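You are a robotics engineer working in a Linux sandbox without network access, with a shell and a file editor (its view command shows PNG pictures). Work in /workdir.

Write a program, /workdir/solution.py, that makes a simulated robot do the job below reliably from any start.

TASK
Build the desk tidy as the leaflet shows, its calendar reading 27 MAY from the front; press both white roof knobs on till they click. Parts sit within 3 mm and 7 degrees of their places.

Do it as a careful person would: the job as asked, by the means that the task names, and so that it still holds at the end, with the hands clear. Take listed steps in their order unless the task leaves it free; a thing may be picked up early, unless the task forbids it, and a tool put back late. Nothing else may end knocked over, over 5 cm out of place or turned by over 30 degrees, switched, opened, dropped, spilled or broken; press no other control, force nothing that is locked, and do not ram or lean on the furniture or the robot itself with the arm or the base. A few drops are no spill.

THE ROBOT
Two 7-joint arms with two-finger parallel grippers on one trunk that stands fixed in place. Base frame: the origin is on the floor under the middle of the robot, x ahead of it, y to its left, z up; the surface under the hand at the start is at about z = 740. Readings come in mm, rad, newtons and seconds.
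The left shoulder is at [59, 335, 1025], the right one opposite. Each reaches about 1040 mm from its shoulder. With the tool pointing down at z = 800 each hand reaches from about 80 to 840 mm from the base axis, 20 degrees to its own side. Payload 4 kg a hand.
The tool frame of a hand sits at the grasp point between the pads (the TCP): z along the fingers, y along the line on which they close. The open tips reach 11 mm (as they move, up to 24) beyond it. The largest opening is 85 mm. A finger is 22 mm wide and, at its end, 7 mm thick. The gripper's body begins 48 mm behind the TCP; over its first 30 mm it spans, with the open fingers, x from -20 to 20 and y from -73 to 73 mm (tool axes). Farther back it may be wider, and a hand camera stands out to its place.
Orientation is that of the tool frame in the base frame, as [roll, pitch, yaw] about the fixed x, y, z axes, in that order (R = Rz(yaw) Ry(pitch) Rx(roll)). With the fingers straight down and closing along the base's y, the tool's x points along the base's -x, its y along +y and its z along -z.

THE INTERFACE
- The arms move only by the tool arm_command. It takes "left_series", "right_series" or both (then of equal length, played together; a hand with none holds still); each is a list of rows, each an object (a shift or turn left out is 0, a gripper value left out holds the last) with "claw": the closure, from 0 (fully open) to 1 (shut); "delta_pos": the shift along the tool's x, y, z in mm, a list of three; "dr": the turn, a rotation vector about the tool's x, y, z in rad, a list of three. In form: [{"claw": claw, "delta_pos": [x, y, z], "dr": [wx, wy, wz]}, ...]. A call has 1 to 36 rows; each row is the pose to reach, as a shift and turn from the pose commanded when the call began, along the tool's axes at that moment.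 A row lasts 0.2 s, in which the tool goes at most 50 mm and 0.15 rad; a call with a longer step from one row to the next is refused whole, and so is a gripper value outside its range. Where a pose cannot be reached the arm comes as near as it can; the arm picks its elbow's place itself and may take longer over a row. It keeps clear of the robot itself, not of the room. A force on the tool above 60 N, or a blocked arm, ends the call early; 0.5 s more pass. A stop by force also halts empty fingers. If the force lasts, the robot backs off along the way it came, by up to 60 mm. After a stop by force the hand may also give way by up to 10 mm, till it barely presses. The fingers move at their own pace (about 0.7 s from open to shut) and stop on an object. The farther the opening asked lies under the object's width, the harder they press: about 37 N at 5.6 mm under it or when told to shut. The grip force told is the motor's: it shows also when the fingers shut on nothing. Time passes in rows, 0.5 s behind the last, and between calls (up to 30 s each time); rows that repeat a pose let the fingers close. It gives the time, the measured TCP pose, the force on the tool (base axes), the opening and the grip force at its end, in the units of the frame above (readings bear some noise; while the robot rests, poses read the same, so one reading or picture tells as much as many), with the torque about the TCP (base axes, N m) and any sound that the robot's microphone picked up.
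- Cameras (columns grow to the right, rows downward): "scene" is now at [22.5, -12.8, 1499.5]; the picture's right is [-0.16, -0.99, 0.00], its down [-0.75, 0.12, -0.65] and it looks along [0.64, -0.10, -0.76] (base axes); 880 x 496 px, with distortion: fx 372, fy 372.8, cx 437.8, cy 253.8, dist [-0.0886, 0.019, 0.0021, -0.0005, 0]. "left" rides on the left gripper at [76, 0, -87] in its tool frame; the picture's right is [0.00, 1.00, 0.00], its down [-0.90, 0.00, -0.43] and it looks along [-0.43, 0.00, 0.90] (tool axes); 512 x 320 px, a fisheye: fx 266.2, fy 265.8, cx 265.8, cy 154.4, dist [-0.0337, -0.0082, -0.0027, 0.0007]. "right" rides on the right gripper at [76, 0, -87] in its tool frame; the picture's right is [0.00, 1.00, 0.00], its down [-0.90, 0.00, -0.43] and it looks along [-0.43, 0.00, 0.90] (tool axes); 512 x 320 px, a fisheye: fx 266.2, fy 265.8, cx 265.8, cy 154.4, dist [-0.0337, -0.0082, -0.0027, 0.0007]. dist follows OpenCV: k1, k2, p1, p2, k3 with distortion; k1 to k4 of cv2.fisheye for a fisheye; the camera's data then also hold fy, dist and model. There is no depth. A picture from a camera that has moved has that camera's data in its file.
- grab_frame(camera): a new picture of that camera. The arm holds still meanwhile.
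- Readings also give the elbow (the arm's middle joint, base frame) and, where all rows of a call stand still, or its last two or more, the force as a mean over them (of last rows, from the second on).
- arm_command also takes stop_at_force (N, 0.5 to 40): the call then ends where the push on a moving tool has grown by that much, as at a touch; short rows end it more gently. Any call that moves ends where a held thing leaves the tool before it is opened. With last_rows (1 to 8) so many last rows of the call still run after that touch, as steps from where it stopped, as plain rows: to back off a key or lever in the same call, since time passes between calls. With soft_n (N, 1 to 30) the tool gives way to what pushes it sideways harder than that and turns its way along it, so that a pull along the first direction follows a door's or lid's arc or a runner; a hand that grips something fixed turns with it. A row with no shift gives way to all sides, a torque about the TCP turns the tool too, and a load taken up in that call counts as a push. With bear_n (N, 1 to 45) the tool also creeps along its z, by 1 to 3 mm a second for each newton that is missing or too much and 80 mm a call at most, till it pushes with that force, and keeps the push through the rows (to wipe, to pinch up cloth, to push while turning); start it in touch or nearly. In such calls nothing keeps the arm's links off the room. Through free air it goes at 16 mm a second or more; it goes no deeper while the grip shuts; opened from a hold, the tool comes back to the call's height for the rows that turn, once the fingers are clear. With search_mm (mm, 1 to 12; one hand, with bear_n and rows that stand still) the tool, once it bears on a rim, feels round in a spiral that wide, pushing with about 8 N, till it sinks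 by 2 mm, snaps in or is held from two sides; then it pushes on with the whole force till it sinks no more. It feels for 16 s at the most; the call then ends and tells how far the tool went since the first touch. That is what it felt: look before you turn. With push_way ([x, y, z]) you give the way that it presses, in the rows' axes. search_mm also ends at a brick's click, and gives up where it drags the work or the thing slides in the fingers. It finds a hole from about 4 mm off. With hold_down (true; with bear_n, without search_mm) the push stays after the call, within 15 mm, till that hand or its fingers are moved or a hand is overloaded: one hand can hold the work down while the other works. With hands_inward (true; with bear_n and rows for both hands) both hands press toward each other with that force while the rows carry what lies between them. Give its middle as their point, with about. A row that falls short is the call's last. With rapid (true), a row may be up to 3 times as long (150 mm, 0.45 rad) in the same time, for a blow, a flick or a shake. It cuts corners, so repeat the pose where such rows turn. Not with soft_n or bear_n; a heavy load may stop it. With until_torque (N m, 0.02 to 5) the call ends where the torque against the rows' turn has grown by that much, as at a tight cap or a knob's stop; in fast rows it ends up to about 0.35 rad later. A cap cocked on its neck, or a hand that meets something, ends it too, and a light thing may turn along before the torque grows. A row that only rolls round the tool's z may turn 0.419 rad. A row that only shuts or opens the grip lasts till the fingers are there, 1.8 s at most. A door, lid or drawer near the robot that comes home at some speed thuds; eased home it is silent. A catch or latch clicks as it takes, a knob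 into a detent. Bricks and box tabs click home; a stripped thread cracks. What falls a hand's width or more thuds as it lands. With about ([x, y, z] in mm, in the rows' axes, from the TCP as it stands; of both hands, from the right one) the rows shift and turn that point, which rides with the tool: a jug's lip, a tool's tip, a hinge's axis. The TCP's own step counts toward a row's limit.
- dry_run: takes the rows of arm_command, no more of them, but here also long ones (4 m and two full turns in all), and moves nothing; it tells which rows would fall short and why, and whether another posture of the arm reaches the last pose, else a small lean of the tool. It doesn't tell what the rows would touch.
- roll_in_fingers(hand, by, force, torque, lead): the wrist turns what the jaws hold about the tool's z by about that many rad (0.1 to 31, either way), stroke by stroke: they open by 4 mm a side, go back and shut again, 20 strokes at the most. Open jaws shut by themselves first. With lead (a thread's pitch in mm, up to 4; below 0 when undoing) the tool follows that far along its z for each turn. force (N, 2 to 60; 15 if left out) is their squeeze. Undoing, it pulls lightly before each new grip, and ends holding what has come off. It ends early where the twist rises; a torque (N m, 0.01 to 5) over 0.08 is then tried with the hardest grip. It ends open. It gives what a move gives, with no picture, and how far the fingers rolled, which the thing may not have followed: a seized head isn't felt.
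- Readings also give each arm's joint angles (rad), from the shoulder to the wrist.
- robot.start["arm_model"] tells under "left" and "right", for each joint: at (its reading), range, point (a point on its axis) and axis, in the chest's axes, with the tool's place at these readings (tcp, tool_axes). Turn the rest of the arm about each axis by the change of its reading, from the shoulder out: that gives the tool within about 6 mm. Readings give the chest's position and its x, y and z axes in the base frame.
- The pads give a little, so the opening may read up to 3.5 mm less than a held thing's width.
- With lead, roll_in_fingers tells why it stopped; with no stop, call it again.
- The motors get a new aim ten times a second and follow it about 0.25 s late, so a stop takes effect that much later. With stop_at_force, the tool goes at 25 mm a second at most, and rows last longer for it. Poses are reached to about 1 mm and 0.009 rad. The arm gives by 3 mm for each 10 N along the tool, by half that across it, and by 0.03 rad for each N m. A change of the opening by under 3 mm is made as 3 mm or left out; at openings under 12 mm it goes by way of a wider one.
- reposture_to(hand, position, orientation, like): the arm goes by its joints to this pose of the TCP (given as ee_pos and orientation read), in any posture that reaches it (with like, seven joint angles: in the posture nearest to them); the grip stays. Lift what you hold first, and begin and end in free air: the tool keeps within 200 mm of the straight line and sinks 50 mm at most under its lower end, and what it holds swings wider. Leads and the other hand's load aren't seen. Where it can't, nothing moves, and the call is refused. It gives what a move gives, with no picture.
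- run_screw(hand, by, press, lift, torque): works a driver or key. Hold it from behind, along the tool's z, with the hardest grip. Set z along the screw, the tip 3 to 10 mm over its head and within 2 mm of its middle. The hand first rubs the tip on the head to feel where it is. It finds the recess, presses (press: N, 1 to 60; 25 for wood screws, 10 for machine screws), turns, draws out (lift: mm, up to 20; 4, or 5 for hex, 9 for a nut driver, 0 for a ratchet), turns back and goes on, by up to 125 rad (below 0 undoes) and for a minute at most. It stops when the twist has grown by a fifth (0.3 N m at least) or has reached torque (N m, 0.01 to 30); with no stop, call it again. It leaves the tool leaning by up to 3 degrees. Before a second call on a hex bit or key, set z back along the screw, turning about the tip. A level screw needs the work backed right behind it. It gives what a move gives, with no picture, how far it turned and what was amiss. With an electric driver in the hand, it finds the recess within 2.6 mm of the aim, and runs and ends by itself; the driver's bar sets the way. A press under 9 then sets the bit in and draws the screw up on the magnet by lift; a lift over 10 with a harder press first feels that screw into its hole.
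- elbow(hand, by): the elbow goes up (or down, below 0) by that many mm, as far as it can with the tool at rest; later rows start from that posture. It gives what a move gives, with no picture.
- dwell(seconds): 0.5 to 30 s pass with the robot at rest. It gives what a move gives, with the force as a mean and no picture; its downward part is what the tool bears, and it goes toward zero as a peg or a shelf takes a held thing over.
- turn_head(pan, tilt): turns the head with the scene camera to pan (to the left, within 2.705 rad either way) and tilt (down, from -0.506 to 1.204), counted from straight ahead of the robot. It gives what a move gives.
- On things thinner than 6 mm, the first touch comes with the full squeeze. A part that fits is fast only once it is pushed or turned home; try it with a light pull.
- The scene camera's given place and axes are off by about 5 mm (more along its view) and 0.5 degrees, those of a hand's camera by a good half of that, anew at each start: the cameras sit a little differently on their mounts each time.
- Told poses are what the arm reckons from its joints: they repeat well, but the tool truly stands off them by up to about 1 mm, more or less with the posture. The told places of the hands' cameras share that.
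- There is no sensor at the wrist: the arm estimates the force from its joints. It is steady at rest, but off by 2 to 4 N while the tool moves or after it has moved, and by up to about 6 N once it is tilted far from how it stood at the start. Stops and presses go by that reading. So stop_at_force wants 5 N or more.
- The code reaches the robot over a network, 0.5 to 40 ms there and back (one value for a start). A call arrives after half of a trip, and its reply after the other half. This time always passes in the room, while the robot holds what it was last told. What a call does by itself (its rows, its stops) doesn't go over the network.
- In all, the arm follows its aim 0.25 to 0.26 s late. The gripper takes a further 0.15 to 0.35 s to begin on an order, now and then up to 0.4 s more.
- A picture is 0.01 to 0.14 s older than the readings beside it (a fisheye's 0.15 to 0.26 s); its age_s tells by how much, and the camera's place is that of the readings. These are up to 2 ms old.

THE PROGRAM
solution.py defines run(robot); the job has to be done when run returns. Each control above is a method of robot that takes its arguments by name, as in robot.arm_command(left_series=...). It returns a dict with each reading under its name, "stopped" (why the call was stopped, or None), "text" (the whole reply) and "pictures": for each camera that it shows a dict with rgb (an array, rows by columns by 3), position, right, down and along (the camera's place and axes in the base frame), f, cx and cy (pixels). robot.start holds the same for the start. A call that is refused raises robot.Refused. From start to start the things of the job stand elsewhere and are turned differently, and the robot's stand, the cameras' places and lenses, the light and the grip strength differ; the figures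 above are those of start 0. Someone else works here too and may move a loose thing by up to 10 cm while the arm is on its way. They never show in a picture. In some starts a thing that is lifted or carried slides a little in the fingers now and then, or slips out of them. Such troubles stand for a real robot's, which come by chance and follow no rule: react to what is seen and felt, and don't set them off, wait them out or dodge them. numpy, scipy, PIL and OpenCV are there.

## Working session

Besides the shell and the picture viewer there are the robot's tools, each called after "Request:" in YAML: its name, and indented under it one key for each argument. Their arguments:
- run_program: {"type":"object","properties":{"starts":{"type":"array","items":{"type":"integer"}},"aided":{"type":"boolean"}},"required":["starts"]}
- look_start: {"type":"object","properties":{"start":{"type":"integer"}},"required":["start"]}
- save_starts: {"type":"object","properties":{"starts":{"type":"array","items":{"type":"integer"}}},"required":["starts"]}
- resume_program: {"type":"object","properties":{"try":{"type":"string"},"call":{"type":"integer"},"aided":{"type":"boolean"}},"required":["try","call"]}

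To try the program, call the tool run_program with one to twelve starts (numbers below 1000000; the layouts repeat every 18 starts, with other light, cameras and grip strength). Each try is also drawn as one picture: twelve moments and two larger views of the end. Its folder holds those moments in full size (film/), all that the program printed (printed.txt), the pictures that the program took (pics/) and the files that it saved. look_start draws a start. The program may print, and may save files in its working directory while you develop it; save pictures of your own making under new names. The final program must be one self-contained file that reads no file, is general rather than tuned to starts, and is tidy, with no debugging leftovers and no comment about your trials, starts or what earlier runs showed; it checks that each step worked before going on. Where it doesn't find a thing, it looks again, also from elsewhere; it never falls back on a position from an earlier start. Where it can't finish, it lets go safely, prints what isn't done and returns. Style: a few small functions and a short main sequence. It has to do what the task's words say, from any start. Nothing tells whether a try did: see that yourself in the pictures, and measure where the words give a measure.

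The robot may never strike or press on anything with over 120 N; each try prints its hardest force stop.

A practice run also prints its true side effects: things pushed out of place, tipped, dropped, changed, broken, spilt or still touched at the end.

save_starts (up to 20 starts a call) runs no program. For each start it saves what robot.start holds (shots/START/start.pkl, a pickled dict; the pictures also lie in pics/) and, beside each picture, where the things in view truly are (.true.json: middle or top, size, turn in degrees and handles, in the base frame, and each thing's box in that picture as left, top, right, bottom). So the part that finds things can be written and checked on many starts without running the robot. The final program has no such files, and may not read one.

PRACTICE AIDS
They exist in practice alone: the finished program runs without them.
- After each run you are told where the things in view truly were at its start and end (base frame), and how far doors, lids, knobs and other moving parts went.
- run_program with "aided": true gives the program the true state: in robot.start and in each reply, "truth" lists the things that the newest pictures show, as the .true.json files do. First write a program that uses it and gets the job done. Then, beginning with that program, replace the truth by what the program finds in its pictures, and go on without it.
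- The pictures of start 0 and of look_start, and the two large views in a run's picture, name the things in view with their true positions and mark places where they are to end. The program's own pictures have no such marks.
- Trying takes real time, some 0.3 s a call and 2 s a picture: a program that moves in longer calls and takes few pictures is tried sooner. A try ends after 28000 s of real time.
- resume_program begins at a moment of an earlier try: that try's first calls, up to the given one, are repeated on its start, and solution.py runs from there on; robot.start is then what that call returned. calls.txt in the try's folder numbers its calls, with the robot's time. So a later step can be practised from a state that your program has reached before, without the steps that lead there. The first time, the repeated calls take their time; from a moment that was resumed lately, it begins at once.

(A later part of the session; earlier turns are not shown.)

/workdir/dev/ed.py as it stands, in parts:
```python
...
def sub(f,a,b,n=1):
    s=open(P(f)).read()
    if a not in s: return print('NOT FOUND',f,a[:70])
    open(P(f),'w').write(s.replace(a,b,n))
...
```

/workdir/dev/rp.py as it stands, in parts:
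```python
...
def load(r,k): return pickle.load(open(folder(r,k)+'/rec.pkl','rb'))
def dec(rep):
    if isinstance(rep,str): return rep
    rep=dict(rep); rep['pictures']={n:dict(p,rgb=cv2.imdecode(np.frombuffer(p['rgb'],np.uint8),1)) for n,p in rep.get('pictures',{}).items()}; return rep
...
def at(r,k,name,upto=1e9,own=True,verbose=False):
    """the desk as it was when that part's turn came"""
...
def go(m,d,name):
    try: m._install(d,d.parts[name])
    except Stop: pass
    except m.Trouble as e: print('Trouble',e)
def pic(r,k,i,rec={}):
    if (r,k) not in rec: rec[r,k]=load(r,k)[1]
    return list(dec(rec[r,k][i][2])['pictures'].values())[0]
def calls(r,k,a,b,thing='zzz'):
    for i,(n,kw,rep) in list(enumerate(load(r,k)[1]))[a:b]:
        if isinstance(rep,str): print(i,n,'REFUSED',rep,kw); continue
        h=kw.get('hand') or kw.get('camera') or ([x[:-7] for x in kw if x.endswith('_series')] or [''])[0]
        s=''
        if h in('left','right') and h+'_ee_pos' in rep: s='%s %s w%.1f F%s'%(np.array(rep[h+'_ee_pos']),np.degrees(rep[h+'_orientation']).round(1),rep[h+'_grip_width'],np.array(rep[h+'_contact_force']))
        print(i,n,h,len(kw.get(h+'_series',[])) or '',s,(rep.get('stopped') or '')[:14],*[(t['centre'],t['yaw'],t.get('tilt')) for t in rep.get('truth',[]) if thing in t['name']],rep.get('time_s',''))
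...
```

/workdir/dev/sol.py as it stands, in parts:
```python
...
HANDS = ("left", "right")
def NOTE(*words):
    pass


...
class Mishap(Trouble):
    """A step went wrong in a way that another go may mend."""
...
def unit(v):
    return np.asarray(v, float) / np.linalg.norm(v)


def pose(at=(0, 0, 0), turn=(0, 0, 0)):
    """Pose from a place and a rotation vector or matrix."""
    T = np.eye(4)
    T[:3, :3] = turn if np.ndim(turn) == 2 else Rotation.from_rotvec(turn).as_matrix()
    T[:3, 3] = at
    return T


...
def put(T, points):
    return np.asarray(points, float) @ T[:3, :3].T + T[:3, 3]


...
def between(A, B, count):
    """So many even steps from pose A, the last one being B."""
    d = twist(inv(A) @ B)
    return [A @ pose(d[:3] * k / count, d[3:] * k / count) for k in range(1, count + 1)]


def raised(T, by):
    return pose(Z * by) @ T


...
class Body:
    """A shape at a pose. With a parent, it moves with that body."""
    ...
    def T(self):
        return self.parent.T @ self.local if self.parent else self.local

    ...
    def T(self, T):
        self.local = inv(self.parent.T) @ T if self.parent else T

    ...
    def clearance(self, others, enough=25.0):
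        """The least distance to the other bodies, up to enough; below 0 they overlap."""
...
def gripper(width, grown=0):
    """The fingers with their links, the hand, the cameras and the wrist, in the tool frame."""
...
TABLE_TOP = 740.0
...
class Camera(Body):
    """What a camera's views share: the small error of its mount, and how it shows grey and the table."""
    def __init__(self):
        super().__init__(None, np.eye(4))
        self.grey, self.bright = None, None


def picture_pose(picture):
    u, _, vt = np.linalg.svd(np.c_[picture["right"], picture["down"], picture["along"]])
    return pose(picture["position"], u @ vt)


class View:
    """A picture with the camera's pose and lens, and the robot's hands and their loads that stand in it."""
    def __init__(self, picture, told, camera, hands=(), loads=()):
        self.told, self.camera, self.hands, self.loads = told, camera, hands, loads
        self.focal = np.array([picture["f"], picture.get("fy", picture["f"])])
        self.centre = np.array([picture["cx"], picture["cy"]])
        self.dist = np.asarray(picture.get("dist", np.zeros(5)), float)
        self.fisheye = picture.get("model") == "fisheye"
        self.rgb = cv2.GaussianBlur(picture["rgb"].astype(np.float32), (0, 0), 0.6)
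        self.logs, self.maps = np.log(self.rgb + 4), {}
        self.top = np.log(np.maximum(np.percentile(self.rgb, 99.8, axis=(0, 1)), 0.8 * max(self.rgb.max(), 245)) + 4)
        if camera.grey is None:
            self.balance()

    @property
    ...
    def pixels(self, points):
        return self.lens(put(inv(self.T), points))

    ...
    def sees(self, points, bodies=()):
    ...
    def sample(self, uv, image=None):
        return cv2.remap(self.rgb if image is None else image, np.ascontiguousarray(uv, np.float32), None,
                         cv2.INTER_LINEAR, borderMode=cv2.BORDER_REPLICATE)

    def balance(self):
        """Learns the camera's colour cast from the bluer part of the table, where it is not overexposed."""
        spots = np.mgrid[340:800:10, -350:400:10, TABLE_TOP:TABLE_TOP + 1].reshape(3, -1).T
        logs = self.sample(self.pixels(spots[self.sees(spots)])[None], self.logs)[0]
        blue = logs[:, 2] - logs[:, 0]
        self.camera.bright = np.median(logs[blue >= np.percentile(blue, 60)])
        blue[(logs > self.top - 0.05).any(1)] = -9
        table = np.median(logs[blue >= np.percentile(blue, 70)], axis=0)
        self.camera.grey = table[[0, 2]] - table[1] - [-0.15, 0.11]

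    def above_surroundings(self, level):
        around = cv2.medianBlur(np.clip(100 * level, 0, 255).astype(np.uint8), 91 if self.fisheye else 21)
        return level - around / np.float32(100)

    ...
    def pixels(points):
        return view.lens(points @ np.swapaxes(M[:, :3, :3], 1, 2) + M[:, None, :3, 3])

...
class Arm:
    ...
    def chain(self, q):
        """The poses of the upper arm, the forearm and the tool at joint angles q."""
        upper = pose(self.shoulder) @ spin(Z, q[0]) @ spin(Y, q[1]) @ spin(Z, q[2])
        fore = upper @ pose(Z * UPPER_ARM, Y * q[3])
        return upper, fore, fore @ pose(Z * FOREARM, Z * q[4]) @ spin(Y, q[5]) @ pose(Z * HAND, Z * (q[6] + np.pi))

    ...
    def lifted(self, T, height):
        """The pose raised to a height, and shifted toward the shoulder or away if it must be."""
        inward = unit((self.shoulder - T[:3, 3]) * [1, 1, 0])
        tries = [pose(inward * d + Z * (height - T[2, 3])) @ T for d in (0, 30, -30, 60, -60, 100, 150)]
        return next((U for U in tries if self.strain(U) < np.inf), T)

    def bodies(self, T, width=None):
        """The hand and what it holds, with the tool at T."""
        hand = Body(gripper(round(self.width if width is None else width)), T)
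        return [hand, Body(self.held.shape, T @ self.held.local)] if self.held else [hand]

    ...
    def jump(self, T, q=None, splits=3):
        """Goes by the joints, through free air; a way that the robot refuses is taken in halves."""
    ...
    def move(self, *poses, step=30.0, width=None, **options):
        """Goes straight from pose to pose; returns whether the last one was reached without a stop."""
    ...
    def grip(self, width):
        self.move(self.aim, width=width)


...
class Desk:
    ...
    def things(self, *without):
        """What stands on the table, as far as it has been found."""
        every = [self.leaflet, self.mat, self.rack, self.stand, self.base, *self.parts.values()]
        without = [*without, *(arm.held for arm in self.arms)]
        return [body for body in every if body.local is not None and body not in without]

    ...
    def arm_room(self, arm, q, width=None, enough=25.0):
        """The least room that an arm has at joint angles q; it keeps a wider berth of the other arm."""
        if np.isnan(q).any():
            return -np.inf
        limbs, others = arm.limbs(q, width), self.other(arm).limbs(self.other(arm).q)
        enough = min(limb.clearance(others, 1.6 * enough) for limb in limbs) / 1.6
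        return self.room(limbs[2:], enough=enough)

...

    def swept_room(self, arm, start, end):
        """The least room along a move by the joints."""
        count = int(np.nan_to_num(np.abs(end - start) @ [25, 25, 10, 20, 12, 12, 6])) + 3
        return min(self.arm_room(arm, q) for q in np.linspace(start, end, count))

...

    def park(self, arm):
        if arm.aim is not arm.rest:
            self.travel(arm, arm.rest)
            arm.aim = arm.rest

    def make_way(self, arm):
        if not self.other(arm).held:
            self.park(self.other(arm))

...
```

View /workdir/runs/028_start406/film.png

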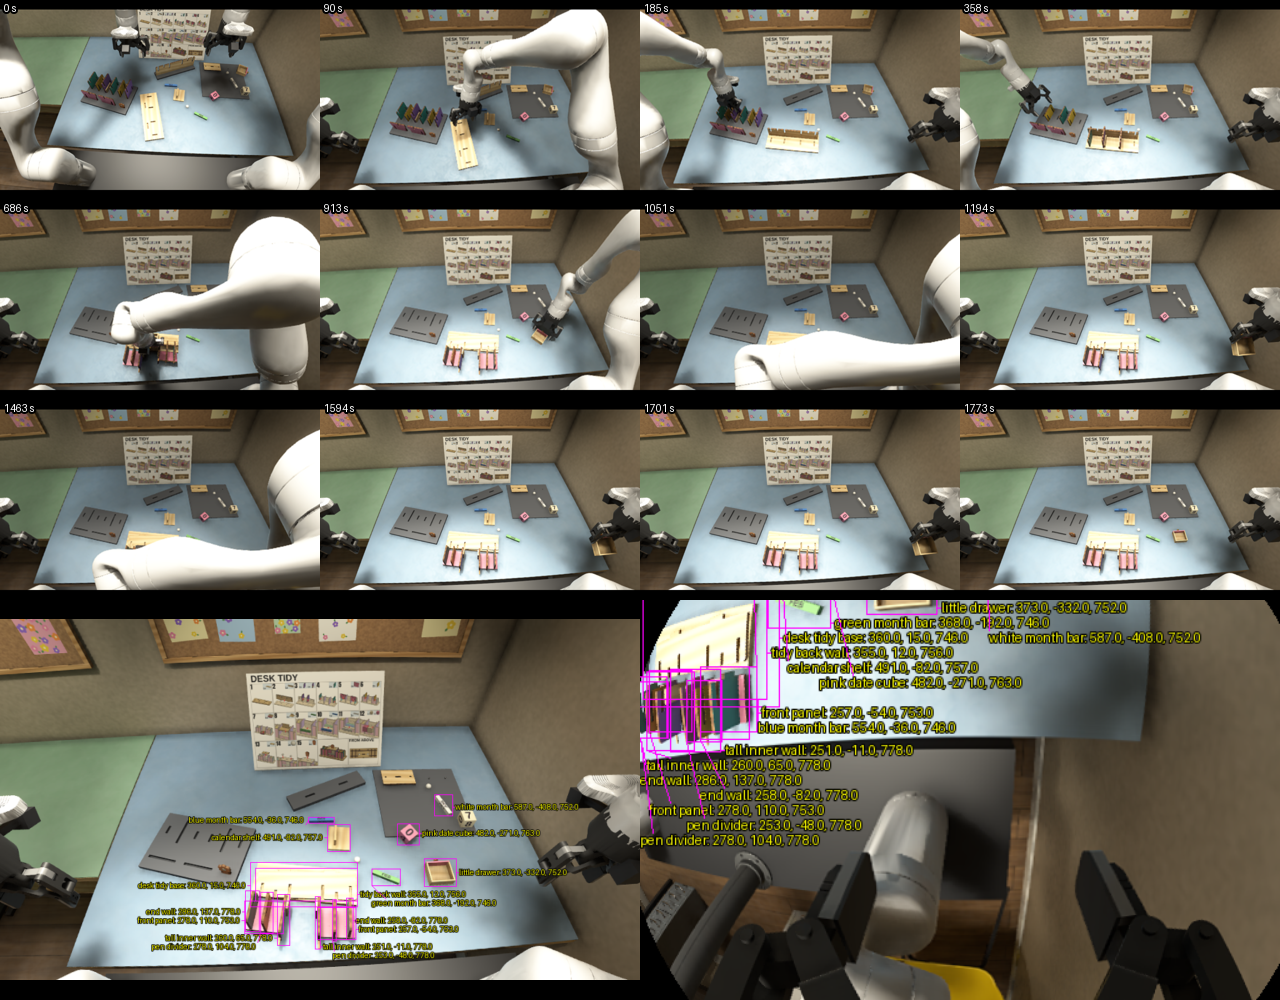

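```bash
cd /workdir/dev; python3 - <<'E'
from rp import *
calls(28,406,413,440,'back wall')
st,rec=load(28,406)
for i in range(428,438):
    n,kw,rep=rec[i]
    if not isinstance(rep,str) and 'right_joint angles' in rep: print(i,n,np.array(rep['right_joint angles']),np.array(kw.get('like',[])),rep.get('heard'),rep['text'][:0], rep['right_elbow'])
E
cat cs3.py
```

```text
413 dwell     ([384.0, 12.0, 784.0], -98.0, 0) 640.9
414 grab_frame right    ([384.0, 12.0, 784.0], -98.0, 0) 
415 reposture_to left  [ 210.2  409.9 1050.2] [179.8  -0.1  -0.2] w85.0 F[-0.3  0.3 -1.3]  ([384.0, 12.0, 784.0], -98.0, 0) 645.1
416 reposture_to right  [ 659.9 -499.1  842.7] [-164.     3.9  -93.3] w85.0 F[-1.5  2.6 -0.3]  ([384.0, 12.0, 784.0], -98.0, 0) 647.9
417 dwell     ([384.0, 12.0, 784.0], -98.0, 0) 648.9
418 grab_frame right    ([384.0, 12.0, 784.0], -98.0, 0) 
419 arm_command right 2 [ 710.5 -498.8  852.7] [-164.2    3.9  -93.3] w85.0 F[-2.5  1.9  0.8]  ([384.0, 12.0, 784.0], -98.0, 0) 649.8
420 dwell     ([384.0, 12.0, 784.0], -98.0, 0) 650.9
421 grab_frame right    ([384.0, 12.0, 784.0], -98.0, 0) 
422 reposture_to right  [ 676.5 -497.4  923.5] [-179.8  -15.1   65.6] w85.0 F[0.  1.7 0.8]  ([384.0, 12.0, 784.0], -98.0, 0) 661.3
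423 dwell     ([384.0, 12.0, 784.0], -98.0, 0) 662.3
424 grab_frame right    ([384.0, 12.0, 784.0], -98.0, 0) 
425 arm_command right 2 [ 676.5 -497.2  923.2] [-179.8  -15.1   65.6] w79.2 F[0.1 1.8 0.6]  ([384.0, 12.0, 784.0], -98.0, 0) 664.8
426 arm_command right 31 [ 676.5 -497.6  771.8] [-179.8  -15.2   65.6] w79.2 F[-0.3  2.4  0.8]  ([384.0, 12.0, 784.0], -98.0, 0) 671.5
427 arm_command right 1 [ 676.3 -497.5  771.5] [-179.8  -15.2   65.6] w63.2 F[-0.3  2.3  0.9]  ([384.0, 12.0, 784.0], -98.0, 0) 673.3
428 arm_command right 2 [ 675.9 -497.7  783.8] [-179.8  -15.1   65.6] w63.2 F[-1.1  1.7  0. ]  ([384.0, 12.0, 784.0], -98.0, 0) 674.2
429 arm_command right 2 [ 676.4 -497.8  807.1] [-179.8  -15.1   65.6] w63.2 F[-0.3  2.1 -0.6]  ([384.0, 12.0, 784.0], -98.0, 0) 675.2
430 reposture_to right  [ 676.5 -497.9  860.2] [-179.8  -15.1   65.6] w62.8 F[0.2 0.8 0.3]  ([384.0, 12.0, 784.0], -98.0, 0) 676.6
431 reposture_to right  [301.7  25.  859.5] [173.2 -14.8  -6.1] w62.8 F[-0.8  3.1 -0.3]  ([356.0, 16.0, 777.0], -98.0, 51) 686.5
432 reposture_to right  [302.   25.5 843.9] [173.1 -14.8  -6. ] w62.8 F[-2.3  2.2  3.1]  ([356.0, 16.0, 777.0], -98.0, 54) 687.3
433 dwell     ([356.0, 16.0, 777.0], -98.0, 54) 688.3
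434 grab_frame right    ([356.0, 16.0, 777.0], -98.0, 54) 
435 arm_command right 2 [251.5  23.9 853. ] [173.2 -14.9  -6.1] w62.8 F[-0.2  2.8  0.2]  ([358.0, 12.0, 776.0], -95.0, 57) 689.3
436 dwell     ([355.0, 12.0, 756.0], -95.0, 90) 690.3
437 grab_frame right    ([355.0, 12.0, 756.0], -95.0, 90) 
438 reposture_to right  [252.1  24.8 910.5] [172.9 -14.9  -5.9] w62.8 F[-1.4  2.2 -0.8]  ([355.0, 12.0, 756.0], -95.0, 90) 693.7
439 reposture_to right  [ 210.3 -409.7 1050.1] [179.9   0.   -0.1] w62.8 F[ 1.7  0.9 -0.3]  ([355.0, 12.0, 756.0], -95.0, 90) 700.4
428 arm_command [-0.41  1.03 -0.03  1.07 -0.27  1.05  1.67] [] None  [389.0, -478.1, 1242.0]
429 arm_command [-0.41  1.   -0.03  1.06 -0.27  1.09  1.66] [] None  [383.2, -476.0, 1252.0]
430 reposture_to [-0.39  0.94  0.    1.   -0.28  1.21  1.64] [-0.39  0.94 -0.    1.   -0.28  1.21  1.64] None  [371.1, -464.9, 1273.0]
431 reposture_to [ 1.19  0.54  0.02  1.84  0.37  0.83 -1.55] [ 1.18  0.54 -0.    1.84  0.38  0.84 -1.56] None  [145.9, -131.0, 1385.0]
432 reposture_to [ 1.19  0.57  0.03  1.85  0.38  0.8  -1.56] [ 1.18  0.57 -0.    1.86  0.4   0.8  -1.59] None  [148.9, -120.0, 1378.0]
433 dwell [ 1.19  0.57  0.03  1.85  0.38  0.79 -1.56] [] None  [150.1, -120.1, 1378.0]
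435 arm_command [ 1.3   0.53  0.02  1.91  0.37  0.81 -1.67] [] None  [122.2, -128.0, 1389.0]
436 dwell [ 1.3   0.53  0.02  1.9   0.37  0.82 -1.67] [] None  [122.2, -128.0, 1389.0]
# contact sheet by log call numbers: cs3.py run start from to [cols] [step]
from rp import *
r,k,a,b=map(int,sys.argv[1:5]); cols=int(sys.argv[5]) if len(sys.argv)>5 else 3; step=int(sys.argv[6]) if len(sys.argv)>6 else 1
rec=load(r,k)[1]; w=min(1600//cols,800); h=w*5//8; ims=[]
for i in [i for i in range(a,min(b+1,len(rec))) if rec[i][0]=='grab_frame'][::step][:40]:
    im=cv2.resize(pic(r,k,i)['rgb'][...,::-1],(w,h),interpolation=cv2.INTER_AREA).copy(); cv2.putText(im,'%d %s'%(i,rec[i][1]['camera']),(3,14),0,.5,(0,0,255),1); ims.append(im)
ims+=[np.zeros((h,w,3),np.uint8)]*(-len(ims)%cols)
cv2.imwrite('/tmp/a.png',np.vstack([np.hstack(ims[i:i+cols]) for i in range(0,len(ims),cols)]))
```

```bash
cd /workdir/dev; cat > t50.py <<'E'
from rp import *
m,R,d=at(28,406,'drawer',431)
go(m,d,'drawer')
a=d.arms[1]; n,kw=R.next; q1=np.array(kw['like'])*a.signs; q0=a.q
p0,p1=a.chain(q0)[2][:3,3],a.chain(q1)[2][:3,3]; u=m.unit(p1-p0)
for s in np.linspace(0,1,21):
    q=q0+s*(q1-q0); T=a.chain(q)[2]; v=T[:3,3]-p0
    b=a.bodies(T)
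    print('%.2f'%s,T[:3,3].round(),'dev %.0f'%np.linalg.norm(v-u*(v@u)),'room %.1f'%d.arm_room(a,q,None,60),'low %.0f'%m.put(b[1].T,b[1].shape.hull)[:,2].min(),T[:3,2])
print(R.rec[431][2]['text'][:600])
E
python3 t50.py; ls ../runs/028_start406/film; grep -n "^43[0-2]" ../runs/028_start406/calls.txt | cut -c1-300
```

```text
0.00 [ 676. -499.  860.] dev 0 room -2.9 low 836 [ 0.1   0.24 -0.97]
0.05 [ 675. -457.  858.] dev 24 room 45.0 low 830 [ 0.07  0.22 -0.97]
0.10 [ 671. -415.  856.] dev 45 room 60.0 low 826 [ 0.04  0.19 -0.98]
0.15 [ 665. -375.  854.] dev 63 room 60.0 low 822 [ 0.01  0.17 -0.99]
0.20 [ 656. -337.  853.] dev 79 room 56.9 low 818 [-0.01  0.14 -0.99]
0.25 [ 644. -299.  852.] dev 91 room 51.5 low 815 [-0.03  0.1  -0.99]
0.30 [ 630. -264.  851.] dev 100 room 50.0 low 813 [-0.04  0.07 -1.  ]
0.35 [ 614. -230.  851.] dev 107 room 47.5 low 812 [-0.04  0.04 -1.  ]
0.40 [ 596. -198.  851.] dev 111 room 52.2 low 812 [-0.04  0.   -1.  ]
0.45 [ 577. -168.  851.] dev 112 room 55.8 low 812 [-0.04 -0.03 -1.  ]
0.50 [ 556. -141.  851.] dev 111 room 44.8 low 811 [-0.03 -0.06 -1.  ]
0.55 [ 534. -115.  851.] dev 108 room 38.7 low 811 [-0.01 -0.08 -1.  ]
0.60 [510. -91. 852.] dev 103 room 37.1 low 811 [ 0.01 -0.11 -0.99]
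0.65 [486. -69. 853.] dev 96 room 38.5 low 812 [ 0.03 -0.13 -0.99]
0.70 [461. -50. 853.] dev 86 room 36.4 low 814 [ 0.06 -0.15 -0.99]
0.75 [435. -32. 854.] dev 76 room 18.8 low 816 [ 0.09 -0.16 -0.98]
0.80 [409. -17. 855.] dev 63 room 4.7 low 818 [ 0.12 -0.17 -0.98]
0.85 [382.  -4. 856.] dev 49 room -1.1 low 821 [ 0.15 -0.17 -0.97]
0.90 [356.   8. 858.] dev 34 room -0.7 low 825 [ 0.18 -0.17 -0.97]
0.95 [329.  17. 859.] dev 18 room 1.6 low 828 [ 0.21 -0.16 -0.96]
1.00 [302.  25. 860.] dev 0 room 4.2 low 832 [ 0.24 -0.15 -0.96]
time_s: 686.5
left_ee_pos: [210.0, 410.0, 1050.1]
left_orientation: [3.138, 0.0, -0.003]
left_contact_force: [-0.7, 0.1, -0.5]
left_wrist_torque: [0.02, -0.25, -0.17]
left_grip_width: 85.0
left_grasp_force: 0.0
left_joint angles: [-0.475, -0.335, 0.019, 2.107, 0.003, 1.37, 0.496]
left_elbow: [-64.9, 272.0, 1422.0]
right_ee_pos: [301.7, 25.0, 859.5]
right_orientation: [3.023, -0.258, -0.107]
right_contact_force: [-0.8, 3.1, -0.3]
right_wrist_torque: [-0.33, -0.24, -0.11]
right_grip_width: 62.8
right_grasp_force: 41.2
right_joint angles: [1.187, 0.543, 0.023, 1.841, 0.368, 0.833, -1.548]
right_e
00_0s.png
01_90s.png
02_185s.png
03_358s.png
04_686s.png
05_913s.png
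06_1051s.png
07_1194s.png
08_1463s.png
09_1594s.png
10_1701s.png
11_1773s.png
430:430 675.2 s arm_command
431:431 676.6 s reposture_to
432:432 686.5 s reposture_to
```

```bash
cd /workdir/dev; rm -f /tmp/a.png; python3 cs3.py 28 408 660 706 3
```

```text
(no output)
```

View /tmp/a.png

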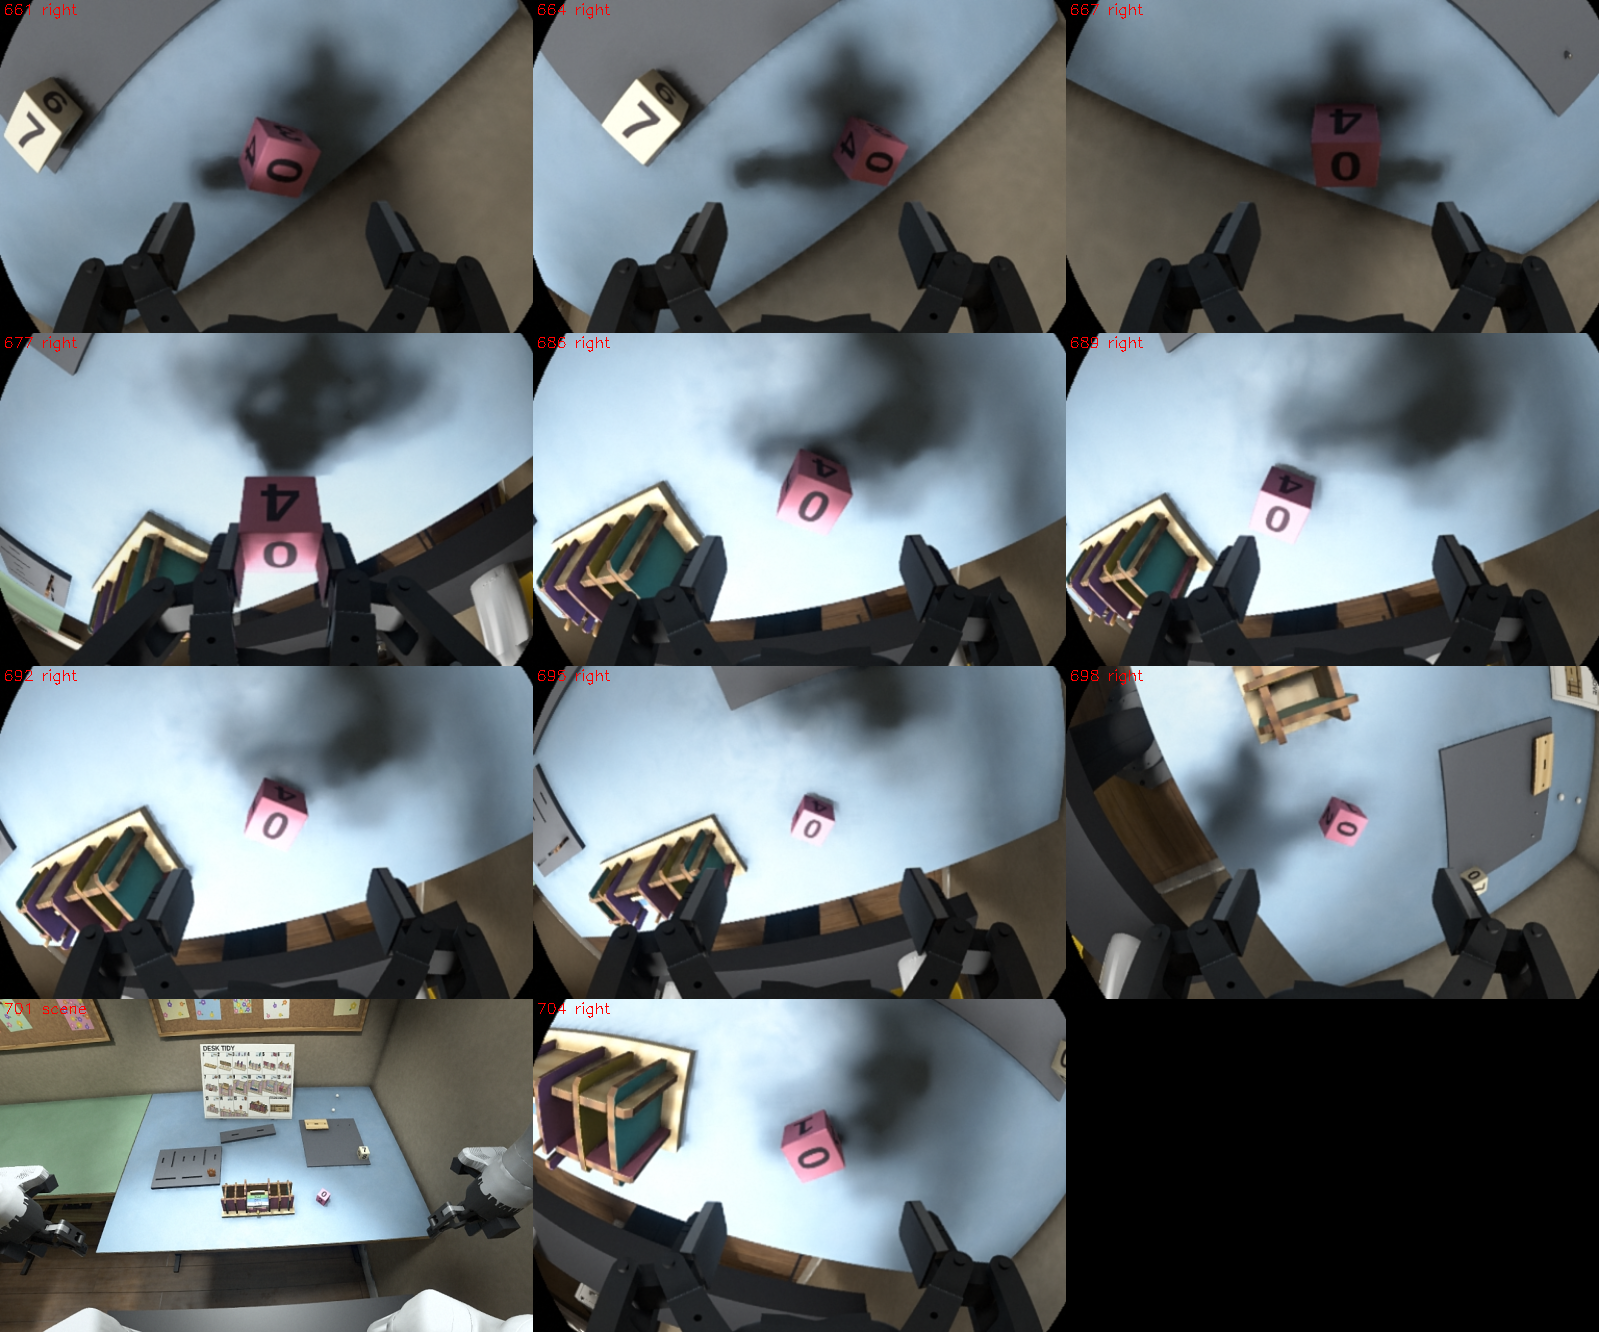

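```bash
cd /workdir/dev; cat > t51.py <<'E'
from rp import *
import json
m,R,d=at(28,408,'pink cube',10**9,True)
cam=d.arms[1].camera; print('grey',cam.grey,cam.bright,[c.grey for c in (d.head,d.arms[0].camera)])
for i,pts in (667,[(255,118),(270,160)]),(677,[(245,165),(245,200)]),(686,[(255,135),(250,165),(280,165)]),(698,[(255,135),(250,158)]),(704,[(255,120),(250,150)]):
    im=cv2.GaussianBlur(pic(28,408,i)['rgb'].astype(np.float32),(0,0),.6)
    for x,y in pts+[(60,60),(400,150)]:
        c=im[y,x]; l=np.log(c+4); print(i,(x,y),c.round(),l[[0,2]]-l[1]-cam.grey)
E
python3 t51.py; cat hues.py | head -50
```

```text
grey [ 0.15 -0.11] 5.3819203 [array([-0.02,  0.  ]), array([ 0.02, -0.03])]
667 (255, 118) [65. 40. 52.] [0.31 0.36]
667 (270, 160) [65. 32. 32.] [0.52 0.11]
667 (60, 60) [104. 125. 141.] [-0.32  0.23]
667 (400, 150) [118. 140. 156.] [-0.31  0.21]
677 (245, 165) [82. 49. 61.] [0.34 0.32]
677 (245, 200) [164.  99. 117.] [0.34 0.27]
677 (60, 60) [158. 183. 202.] [-0.29  0.21]
677 (400, 150) [203. 226. 238.] [-0.26  0.16]
686 (255, 135) [114.  68.  84.] [0.35 0.3 ]
686 (250, 165) [253. 184. 210.] [0.17 0.24]
686 (280, 165) [75. 64. 74.] [0.   0.25]
686 (60, 60) [195. 223. 243.] [-0.28  0.19]
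686 (400, 150) [166. 194. 216.] [-0.3   0.21]
698 (255, 135) [93. 60. 78.] [0.27 0.36]
698 (250, 158) [119.  71.  91.] [0.35 0.35]
698 (60, 60) [40. 43. 45.] [-0.2   0.15]
698 (400, 150) [ 96.  99. 103.] [-0.17  0.15]
704 (255, 120) [84. 58. 74.] [0.2  0.34]
704 (250, 150) [254. 173. 200.] [0.23 0.25]
704 (60, 60) [51. 43. 38.] [ 0.01 -0.  ]
704 (400, 150) [ 95. 111. 125.] [-0.3   0.22]
from rp import *
import sol
from sol import *
# colour statistics from truth poses of racked parts and others in hand pictures
K={p.name:p for p in kit()}
NM={'end wall':END_WALL,'pen divider':DIVIDER,'front panel':FRONT_PANEL,'tidy back wall':BACK_WALL}
for k in (1,5,6,7,8):
    st,rec=load(13,k); cams={h:Camera() for h in HANDS}; out={}
    for i,(n,kw,rep) in enumerate(rec[:300]):
        if n=='grab_frame' and kw['camera']!='scene' and i%1==0:
            p=dec(rep)['pictures'][kw['camera']]; v=View(p,picture_pose(p),cams[kw['camera']],[Body(gripper(85,1),picture_pose(p)@inv(aimed([76.3,0,-86.1],[-.4305,0,.9026],np.array([-.9026,0,-.4305]))))])
            B=[Body(NM.get(t['name'],tall_wall(1)),pose(t['centre'],Z*t['yaw']*DEG)@pose(-NM.get(t['name'],tall_wall(1)).middle)) for t in rep['truth'] if t['name'] in NM or 'tall' in t['name']]
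            for b in B:
                if b.shape is END_WALL and np.linalg.norm(b.middle-v.eye)<330:
                    P,c=v.face_points(b,B)
                    if len(P)>50:
                        rgb=np.median(v.sample(v.pixels(P)[None])[0],0); lg=np.log(rgb+4); out.setdefault(kw['camera'],[]).append(np.r_[rgb,lg[[0,2]]-lg[1]-v.camera.grey,np.median(v.sample(v.pixels(P)[None],v.likeness('teal')))])
    for h,o in out.items():
        o=np.array(o); o=o[np.argsort(o[:,3])]; print(k,h,len(o),cams[h].grey,*o[[0,len(o)//2,-1]])
```

```bash
cd /workdir/dev; cat > t52.py <<'E'
from rp import *
import sol,glob,re
from sol import *
def est(v):
    spots = np.mgrid[340:800:10, -350:400:10, TABLE_TOP:TABLE_TOP + 1].reshape(3, -1).T
    spots=spots[v.sees(spots)]
    if len(spots)<5: return None
    logs = v.sample(v.pixels(spots)[None], v.logs)[0]
    return logs,(logs > v.top - 0.05).any(1)
def old(logs,clip):
    blue = logs[:, 2] - logs[:, 0]; b=np.median(logs[blue >= np.percentile(blue, 60)])
    blue[clip] = -9
    table = np.median(logs[blue >= np.percentile(blue, 70)], axis=0)
    return table[[0, 2]] - table[1] - [-0.15, 0.11],b
def views(r,k,upto=10**9):
    st,rec=load(r,k); last=None
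    for i,(n,kw,rep) in enumerate(rec[:upto]):
        if isinstance(rep,str): continue
        if 'left_ee_pos' in rep: last=rep
        if n=='grab_frame':
            h=kw['camera']; p=dec(rep)['pictures'][h]; c=Camera(); c.grey=0
            hands=[Body(gripper(round(last[a+'_grip_width']),1),pose(last[a+'_ee_pos'],Rotation.from_euler('xyz',last[a+'_orientation']).as_matrix())) for a in HANDS]
            yield i,h,View(p,picture_pose(p),c,hands)
if __name__=='__main__':
    out={}
    for f in sorted(glob.glob('/workdir/runs/02[4-8]_*')):
        r,k=map(int,re.findall(r'(\d+)_start(\d+)',f)[0])
        if not os.path.exists(f+'/rec.pkl'): continue
        for i,h,v in views(r,k,200):
            e=est(v)
            if e: out.setdefault((r,k,h),[]).append((i,*e))
    pickle.dump(out,open('/tmp/bal.pkl','wb'))
    for key,L in out.items():
        G=np.array([old(l,c)[0] for i,l,c in L]); B=np.array([old(l,c)[1] for i,l,c in L])
        dev=np.abs(G[0]-np.median(G,0)).max()
        if dev>0.035 or key[1]==408: print(key,len(L),G[0],np.median(G,0),'clip %.2f'%L[0][2].mean(),len(L[0][2]),'bright %.2f med %.2f'%(B[0],np.median(B)),'spread',np.percentile(np.abs(G-np.median(G,0)).max(1),[50,90]))
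    print(len(out))
E
time python3 t52.py
```

```text
(25, 67, 'left') 14 [-0.03  0.1 ] [-0.03  0.05] clip 0.49 1562 bright 5.19 med 5.02 spread [0.01 0.04]
(27, 306, 'right') 25 [ 0.07 -0.11] [-0.02  0.01] clip 0.77 1512 bright 5.40 med 5.24 spread [0.01 0.07]
(27, 316, 'left') 29 [-0.05  0.01] [-0.01  0.01] clip 0.30 705 bright 4.96 med 5.14 spread [0.01 0.1 ]
(28, 408, 'scene') 1 [-0.02  0.  ] [-0.02  0.  ] clip 0.47 3450 bright 5.23 med 5.23 spread [0. 0.]
(28, 408, 'left') 32 [ 0.02 -0.03] [ 0.02 -0.03] clip 0.51 1414 bright 5.13 med 5.24 spread [0.01 0.09]
(28, 408, 'right') 14 [ 0.15 -0.11] [ 0.   -0.01] clip 0.75 1470 bright 5.38 med 5.11 spread [0.   0.11]
84
real	0m30.108s
user	0m28.720s
sys	0m1.227s
```

```bash
cd /workdir/dev; cat > t53.py <<'E'
from t52 import *
out=pickle.load(open('/tmp/bal.pkl','rb'))
def new(logs,clip,pc):
    s=logs[~clip]
    if len(s)<50: return None
    blue=s[:,2]-s[:,0]; t=np.median(s[blue>=np.percentile(blue,pc)],0)
    return t[[0,2]]-t[1]-[-.15,.11]
for pc in 50,60,70,80:
    D1,D3,D5,A,S,O=[],[],[],[],[],[]
    for key,L in out.items():
        ref=np.median([old(l,c)[0] for i,l,c in L],0)
        G=np.array([g for i,l,c in L if (g:=new(l,c,pc)) is not None])
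        if key[2]=='scene': S.append(G[0]-ref); continue
        D1.append(abs(G[0]-ref).max()); D3.append(abs(np.median(G[:3],0)-ref).max()); D5.append(abs(np.median(G[:5],0)-ref).max()); A.append(np.median(G,0)-ref)
        O.append(max(abs(np.median(G[:n],0)-ref).max() for n in range(5,len(G)+1)) if len(G)>5 else 0)
    np.set_printoptions(precision=3)
    print(pc,np.sort(D1)[-4:],np.sort(D3)[-3:],np.sort(D5)[-3:],np.sort(O)[-3:],np.mean(A,0),'scene',np.mean(S,0),np.abs(S).max(0))
E
python3 t53.py
```

```text
50 [0.024 0.028 0.031 0.031] [0.02  0.027 0.028] [0.021 0.021 0.027] [0.021 0.027 0.057] [ 0.004 -0.001] scene [ 0.001 -0.001] [0.021 0.007]
60 [0.021 0.024 0.033 0.044] [0.021 0.024 0.03 ] [0.021 0.022 0.03 ] [0.021 0.022 0.031] [0.    0.001] scene [-0.002  0.001] [0.019 0.007]
70 [0.022 0.024 0.025 0.035] [0.02  0.032 0.124] [0.025 0.032 0.038] [0.025 0.032 0.038] [-0.002  0.003] scene [-0.006  0.002] [0.027 0.011]
80 [0.034 0.034 0.062 0.462] [0.035 0.378 0.457] [0.023 0.035 0.043] [0.223 0.225 0.457] [-0.005  0.006] scene [-0.009  0.005] [0.032 0.024]
```

```bash
cd /workdir/dev; cp -r src src_028; python3 - <<'E'
from ed import *
sub('20_vision.py','''        self.grey, self.bright = None, None
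''','''        self.grey, self.bright, self.casts = np.zeros(2), 5.1, []
''')
sub('20_vision.py','''        if camera.grey is None:
            self.balance()
''','''        self.balance()
''')
between('20_vision.py','''        logs = self.sample(self.pixels(spots[self.sees(spots)])[None], self.logs)[0]
''','''    def above_surroundings''','''        logs = self.sample(self.pixels(spots)[None], self.logs)[0][self.sees(spots)]
        blue, sound = logs[:, 2] - logs[:, 0], (logs < self.top - 0.05).all(1)
        if sound.sum() > 50:
            r, g, b = np.median(logs[sound & (blue >= np.percentile(blue[sound], 60))], axis=0)
            self.camera.casts.append([r - g + 0.15, b - g - 0.11, np.median(logs[blue >= np.percentile(blue, 60)])])
            cast = np.median(self.camera.casts, axis=0)
            self.camera.grey, self.camera.bright = cast[:2], cast[2]

''')
between('40_desk.py','''    def swept_room''','''    def park''','''    def judge_route(self, arm, route):
        """How much more room than it should a route by the joints leaves, and whether it is safe at all.

        The arm may come close to things only over the two ends of the route.
        """
        joints = np.array([arm.q, *map(arm.posture, route)])
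        if np.isnan(joints).any():
            return -np.inf, False
        steps = np.vstack([np.linspace(a, b, int(np.abs(b - a) @ [25, 25, 10, 20, 12, 12, 6]) + 3) for a, b in zip(joints, joints[1:])])
        rooms, places = np.array([self.arm_room(arm, q) for q in steps]), np.array([arm.chain(q)[2][:2, 3] for q in steps])
        wanted = np.minimum(np.min([rooms[k] + np.linalg.norm(places - places[k], axis=1) / 5 for k in (0, -1)], 0), 22) - 4
        return (rooms - wanted).min(), (rooms >= np.minimum(wanted, 3)).all()

    def route(self, arm, T):
        """The poses by which a hand gets to T over whatever is in the way, if it can."""
        found = []
        for (inward, back), height in itertools.product(((0, 0), (0, 110), (90, 0)), (0, 860, 910, 960, 1010, 1070)):
            ends = [U if U is arm.rest else pose(unit((arm.shoulder - U[:3, 3]) * [1, 1, 0]) * inward) @ U @ pose(-Z * back)
                    for U in (arm.aim, T)]
            route = [arm.lifted(U, max(height, U[2, 3])) for U in ends if inward or back or U[2, 3] < height] + [T]
            spare, safe = self.judge_route(arm, route)
            found += [(spare, route)] * int(safe)
            if spare >= 0:
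                break
        NOTE("travel", arm.name, [(round(s, 1), len(r)) for s, r in found]) if spare < 0 else None
        return max(found, key=lambda f: f[0], default=(0, []))[1]

    def travel(self, arm, T, width=None):
        """Takes the hand through free air to T; an idle other arm makes way first."""
        if T is not arm.rest:
            self.make_way(arm)
        if width is not None and abs(arm.width - width) > 3:
            arm.grip(width)
        route = self.route(arm, T)
        if not route:
            if arm.aim[2, 3] < 880:
                arm.move(raised(arm.aim, 25), step=5, stop_at_force=15)
            raise Mishap(f"the {arm.name} arm has no free way")
        for U in route:
            arm.jump(U)

''')
E
cat ed.py; grep -n "swept_room" src/*.py *.py | grep -v "^sol.py" | head; sed -n '/def balance/,/def above/p' src/20_vision.py;  sed -n '/def travel/,/def make_way/p' src/40_desk.py; ./build.sh
```

```text
def P(f): return f if f[0]=='/' else '/workdir/dev/'+('src/' if f[0].isdigit() else '')+f
def sub(f,a,b,n=1):
    s=open(P(f)).read()
    if a not in s: return print('NOT FOUND',f,a[:70])
    open(P(f),'w').write(s.replace(a,b,n))
def between(f,a,b,new):
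    s=open(P(f)).read()
    if a not in s or (b and b not in s[s.index(a):]): return print('NOT FOUND',f,a[:70])
    i=s.index(a); j=s.index(b,i) if b else len(s); open(P(f),'w').write(s[:i]+new+s[j:])
    def balance(self):
        """Learns the camera's colour cast from the bluer part of the table, where it is not overexposed."""
        spots = np.mgrid[340:800:10, -350:400:10, TABLE_TOP:TABLE_TOP + 1].reshape(3, -1).T
        logs = self.sample(self.pixels(spots)[None], self.logs)[0][self.sees(spots)]
        blue, sound = logs[:, 2] - logs[:, 0], (logs < self.top - 0.05).all(1)
        if sound.sum() > 50:
            r, g, b = np.median(logs[sound & (blue >= np.percentile(blue[sound], 60))], axis=0)
            self.camera.casts.append([r - g + 0.15, b - g - 0.11, np.median(logs[blue >= np.percentile(blue, 60)])])
            cast = np.median(self.camera.casts, axis=0)
            self.camera.grey, self.camera.bright = cast[:2], cast[2]

    def above_surroundings(self, level):
    def travel(self, arm, T, width=None):
        """Takes the hand through free air to T; an idle other arm makes way first."""
        if T is not arm.rest:
            self.make_way(arm)
        if width is not None and abs(arm.width - width) > 3:
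            arm.grip(width)
        route = self.route(arm, T)
        if not route:
            if arm.aim[2, 3] < 880:
                arm.move(raised(arm.aim, 25), step=5, stop_at_force=15)
            raise Mishap(f"the {arm.name} arm has no free way")
        for U in route:
            arm.jump(U)

    def park(self, arm):
        if arm.aim is not arm.rest:
            self.travel(arm, arm.rest)
            arm.aim = arm.rest

    def make_way(self, arm):
```

```bash
cd /workdir/dev; cat > t50.py <<'E'
from rp import *
m,R,d=at(28,406,'drawer',430)
go(m,d,'drawer')
T=R.frames['travel']['T']; a=d.arms[1]
import sol
for n in 'judge_route','route': setattr(m.Desk,n,getattr(sol.Desk,n))
sol.NOTE=print
for U in d.route(a,T): print(U[:3,3])
print([(getattr(b,'name',None),round(a.bodies(a.T)[0].clearance([b]),1)) for b in d.things()+[d.walls] if a.bodies(a.T)[0].clearance([b])<25], d.table.T)
m,R,d=at(28,408,'pink cube',692,False,True)
go(m,d,'pink cube')
E
python3 t50.py 2>&1 | tail -20
(timeout 550 python3 mock.py MISHAP,travel 0 1 2 3 4 5 6 7 8 > /tmp/m0.txt 2>&1 &  timeout 550 python3 mock.py MISHAP,travel 9 10 11 12 13 14 15 16 17 > /tmp/m1.txt 2>&1; wait); cat /tmp/m0.txt /tmp/m1.txt | grep -v "NO WATCHER.*knob" | cut -c1-200
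```

```text
[ 676.39 -497.75  910.  ]
[301.78  24.9  910.  ]
[301.78  24.9  843.36]
[(None, np.float64(-1.2))] [[  1.    -0.    -0.   578.51]
 [  0.     1.    -0.   -37.52]
 [  0.     0.     1.   740.  ]
 [  0.     0.     0.     1.  ]]
665 settle pink cube 0.78 0.75 0.45 [ 754.   -572.22  757.98] [ 0. -0.  1.]
665 prints pink cube 1.27 0.57 0
665 plan pink cube right slack 0.00 w 36.00 final False tilts [20. 20.]
668 settle pink cube 0.83 0.77 0.44 [ 754.06 -572.2   757.98] [-0.  0.  1.]
671 grip 36.00 36.00
678 held [0.35 0.78 0.79] 0.67 [ 1.31  1.02 -0.15  0.01  0.04 -0.07]
690 settle pink cube 0.72 0.55 0.39 [ 480.36 -236.11  757.97] [0. 0. 1.]
690 prints pink cube 1.43 0.64 0
690 plan pink cube right slack 0.00 w 36 final True tilts [0. 0.]
   MISHAP there is no way to grip it as it lies
roof: there is no way to grip it as it lies
0 OK sim 1204 calls 672
   travel right []
   travel right [(np.float64(-0.5), 1), (np.float64(-0.5), 1), (np.float64(-0.5), 1), (np.float64(-0.5), 1), (np.float64(-0.0), 2)]
   NO WATCHER pink cube
1 OK sim 1227 calls 683
   NO WATCHER cream cube
   MISHAP there is no way to grip it as it lies
roof: there is no way to grip it as it lies
2 OK sim 1202 calls 670
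   NO WATCHER cream cube
3 OK sim 1231 calls 678
   MISHAP there is no way to grip it as it lies
roof: there is no way to grip it as it lies
4 OK sim 1214 calls 693
   travel right [(np.float64(-1.3), 1), (np.float64(-1.3), 1), (np.float64(-1.3), 1), (np.float64(-1.3), 1), (np.float64(-1.8), 2), (np.float64(-2.9), 3), (np.float64(-3.0), 3), (np.float64(-3.0), 3),
   travel right [(np.float64(-2.8), 1), (np.float64(-2.8), 1), (np.float64(-2.8), 1), (np.float64(-2.8), 1), (np.float64(-3.2), 2), (np.float64(-3.3), 3), (np.float64(-2.6), 3), (np.float64(-2.6), 3),
5 OK sim 1291 calls 710
   travel left []
   MISHAP there is no way to grip it as it lies
roof: there is no way to grip it as it lies
6 OK sim 1372 calls 729
   travel left [(np.float64(-8.7), 1), (np.float64(-8.7), 1), (np.float64(-8.7), 1), (np.float64(-8.7), 1), (np.float64(-4.7), 2), (np.float64(-14.3), 3), (np.float64(-14.3), 3), (np.float64(-14.3), 3
   travel left [(np.float64(-1.1), 1), (np.float64(-1.1), 1), (np.float64(-1.1), 1), (np.float64(-1.1), 1), (np.float64(-0.7), 2), (np.float64(-5.4), 3), (np.float64(-5.4), 3), (np.float64(-5.4), 3), 
   NO WATCHER cream cube
7 OK sim 1185 calls 655
8 OK sim 1283 calls 682
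9 OK sim 1244 calls 691
10 OK sim 1197 calls 664
11 OK sim 1266 calls 694
   MISHAP there is no way to grip it as it lies
roof: there is no way to grip it as it lies
12 OK sim 1282 calls 704
   NO WATCHER cream cube
   MISHAP there is no way to grip it as it lies
roof: there is no way to grip it as it lies
13 OK sim 1340 calls 699
   MISHAP there is no way to grip it as it lies
right knob: there is no way to grip it as it lies
14 OK sim 1262 calls 686
15 OK sim 1329 calls 707
   MISHAP there is no way to grip it as it lies
roof: there is no way to grip it as it lies
16 OK sim 1320 calls 699
   travel right [(np.float64(-14.0), 3), (np.float64(-14.0), 3), (np.float64(-14.0), 3), (np.float64(-14.0), 3), (np.float64(-12.1), 3), (np.float64(-11.4), 3)]
   travel right [(np.float64(-10.8), 3)]
   MISHAP there is no way to grip it as it lies
roof: there is no way to grip it as it lies
17 OK sim 1315 calls 698
```

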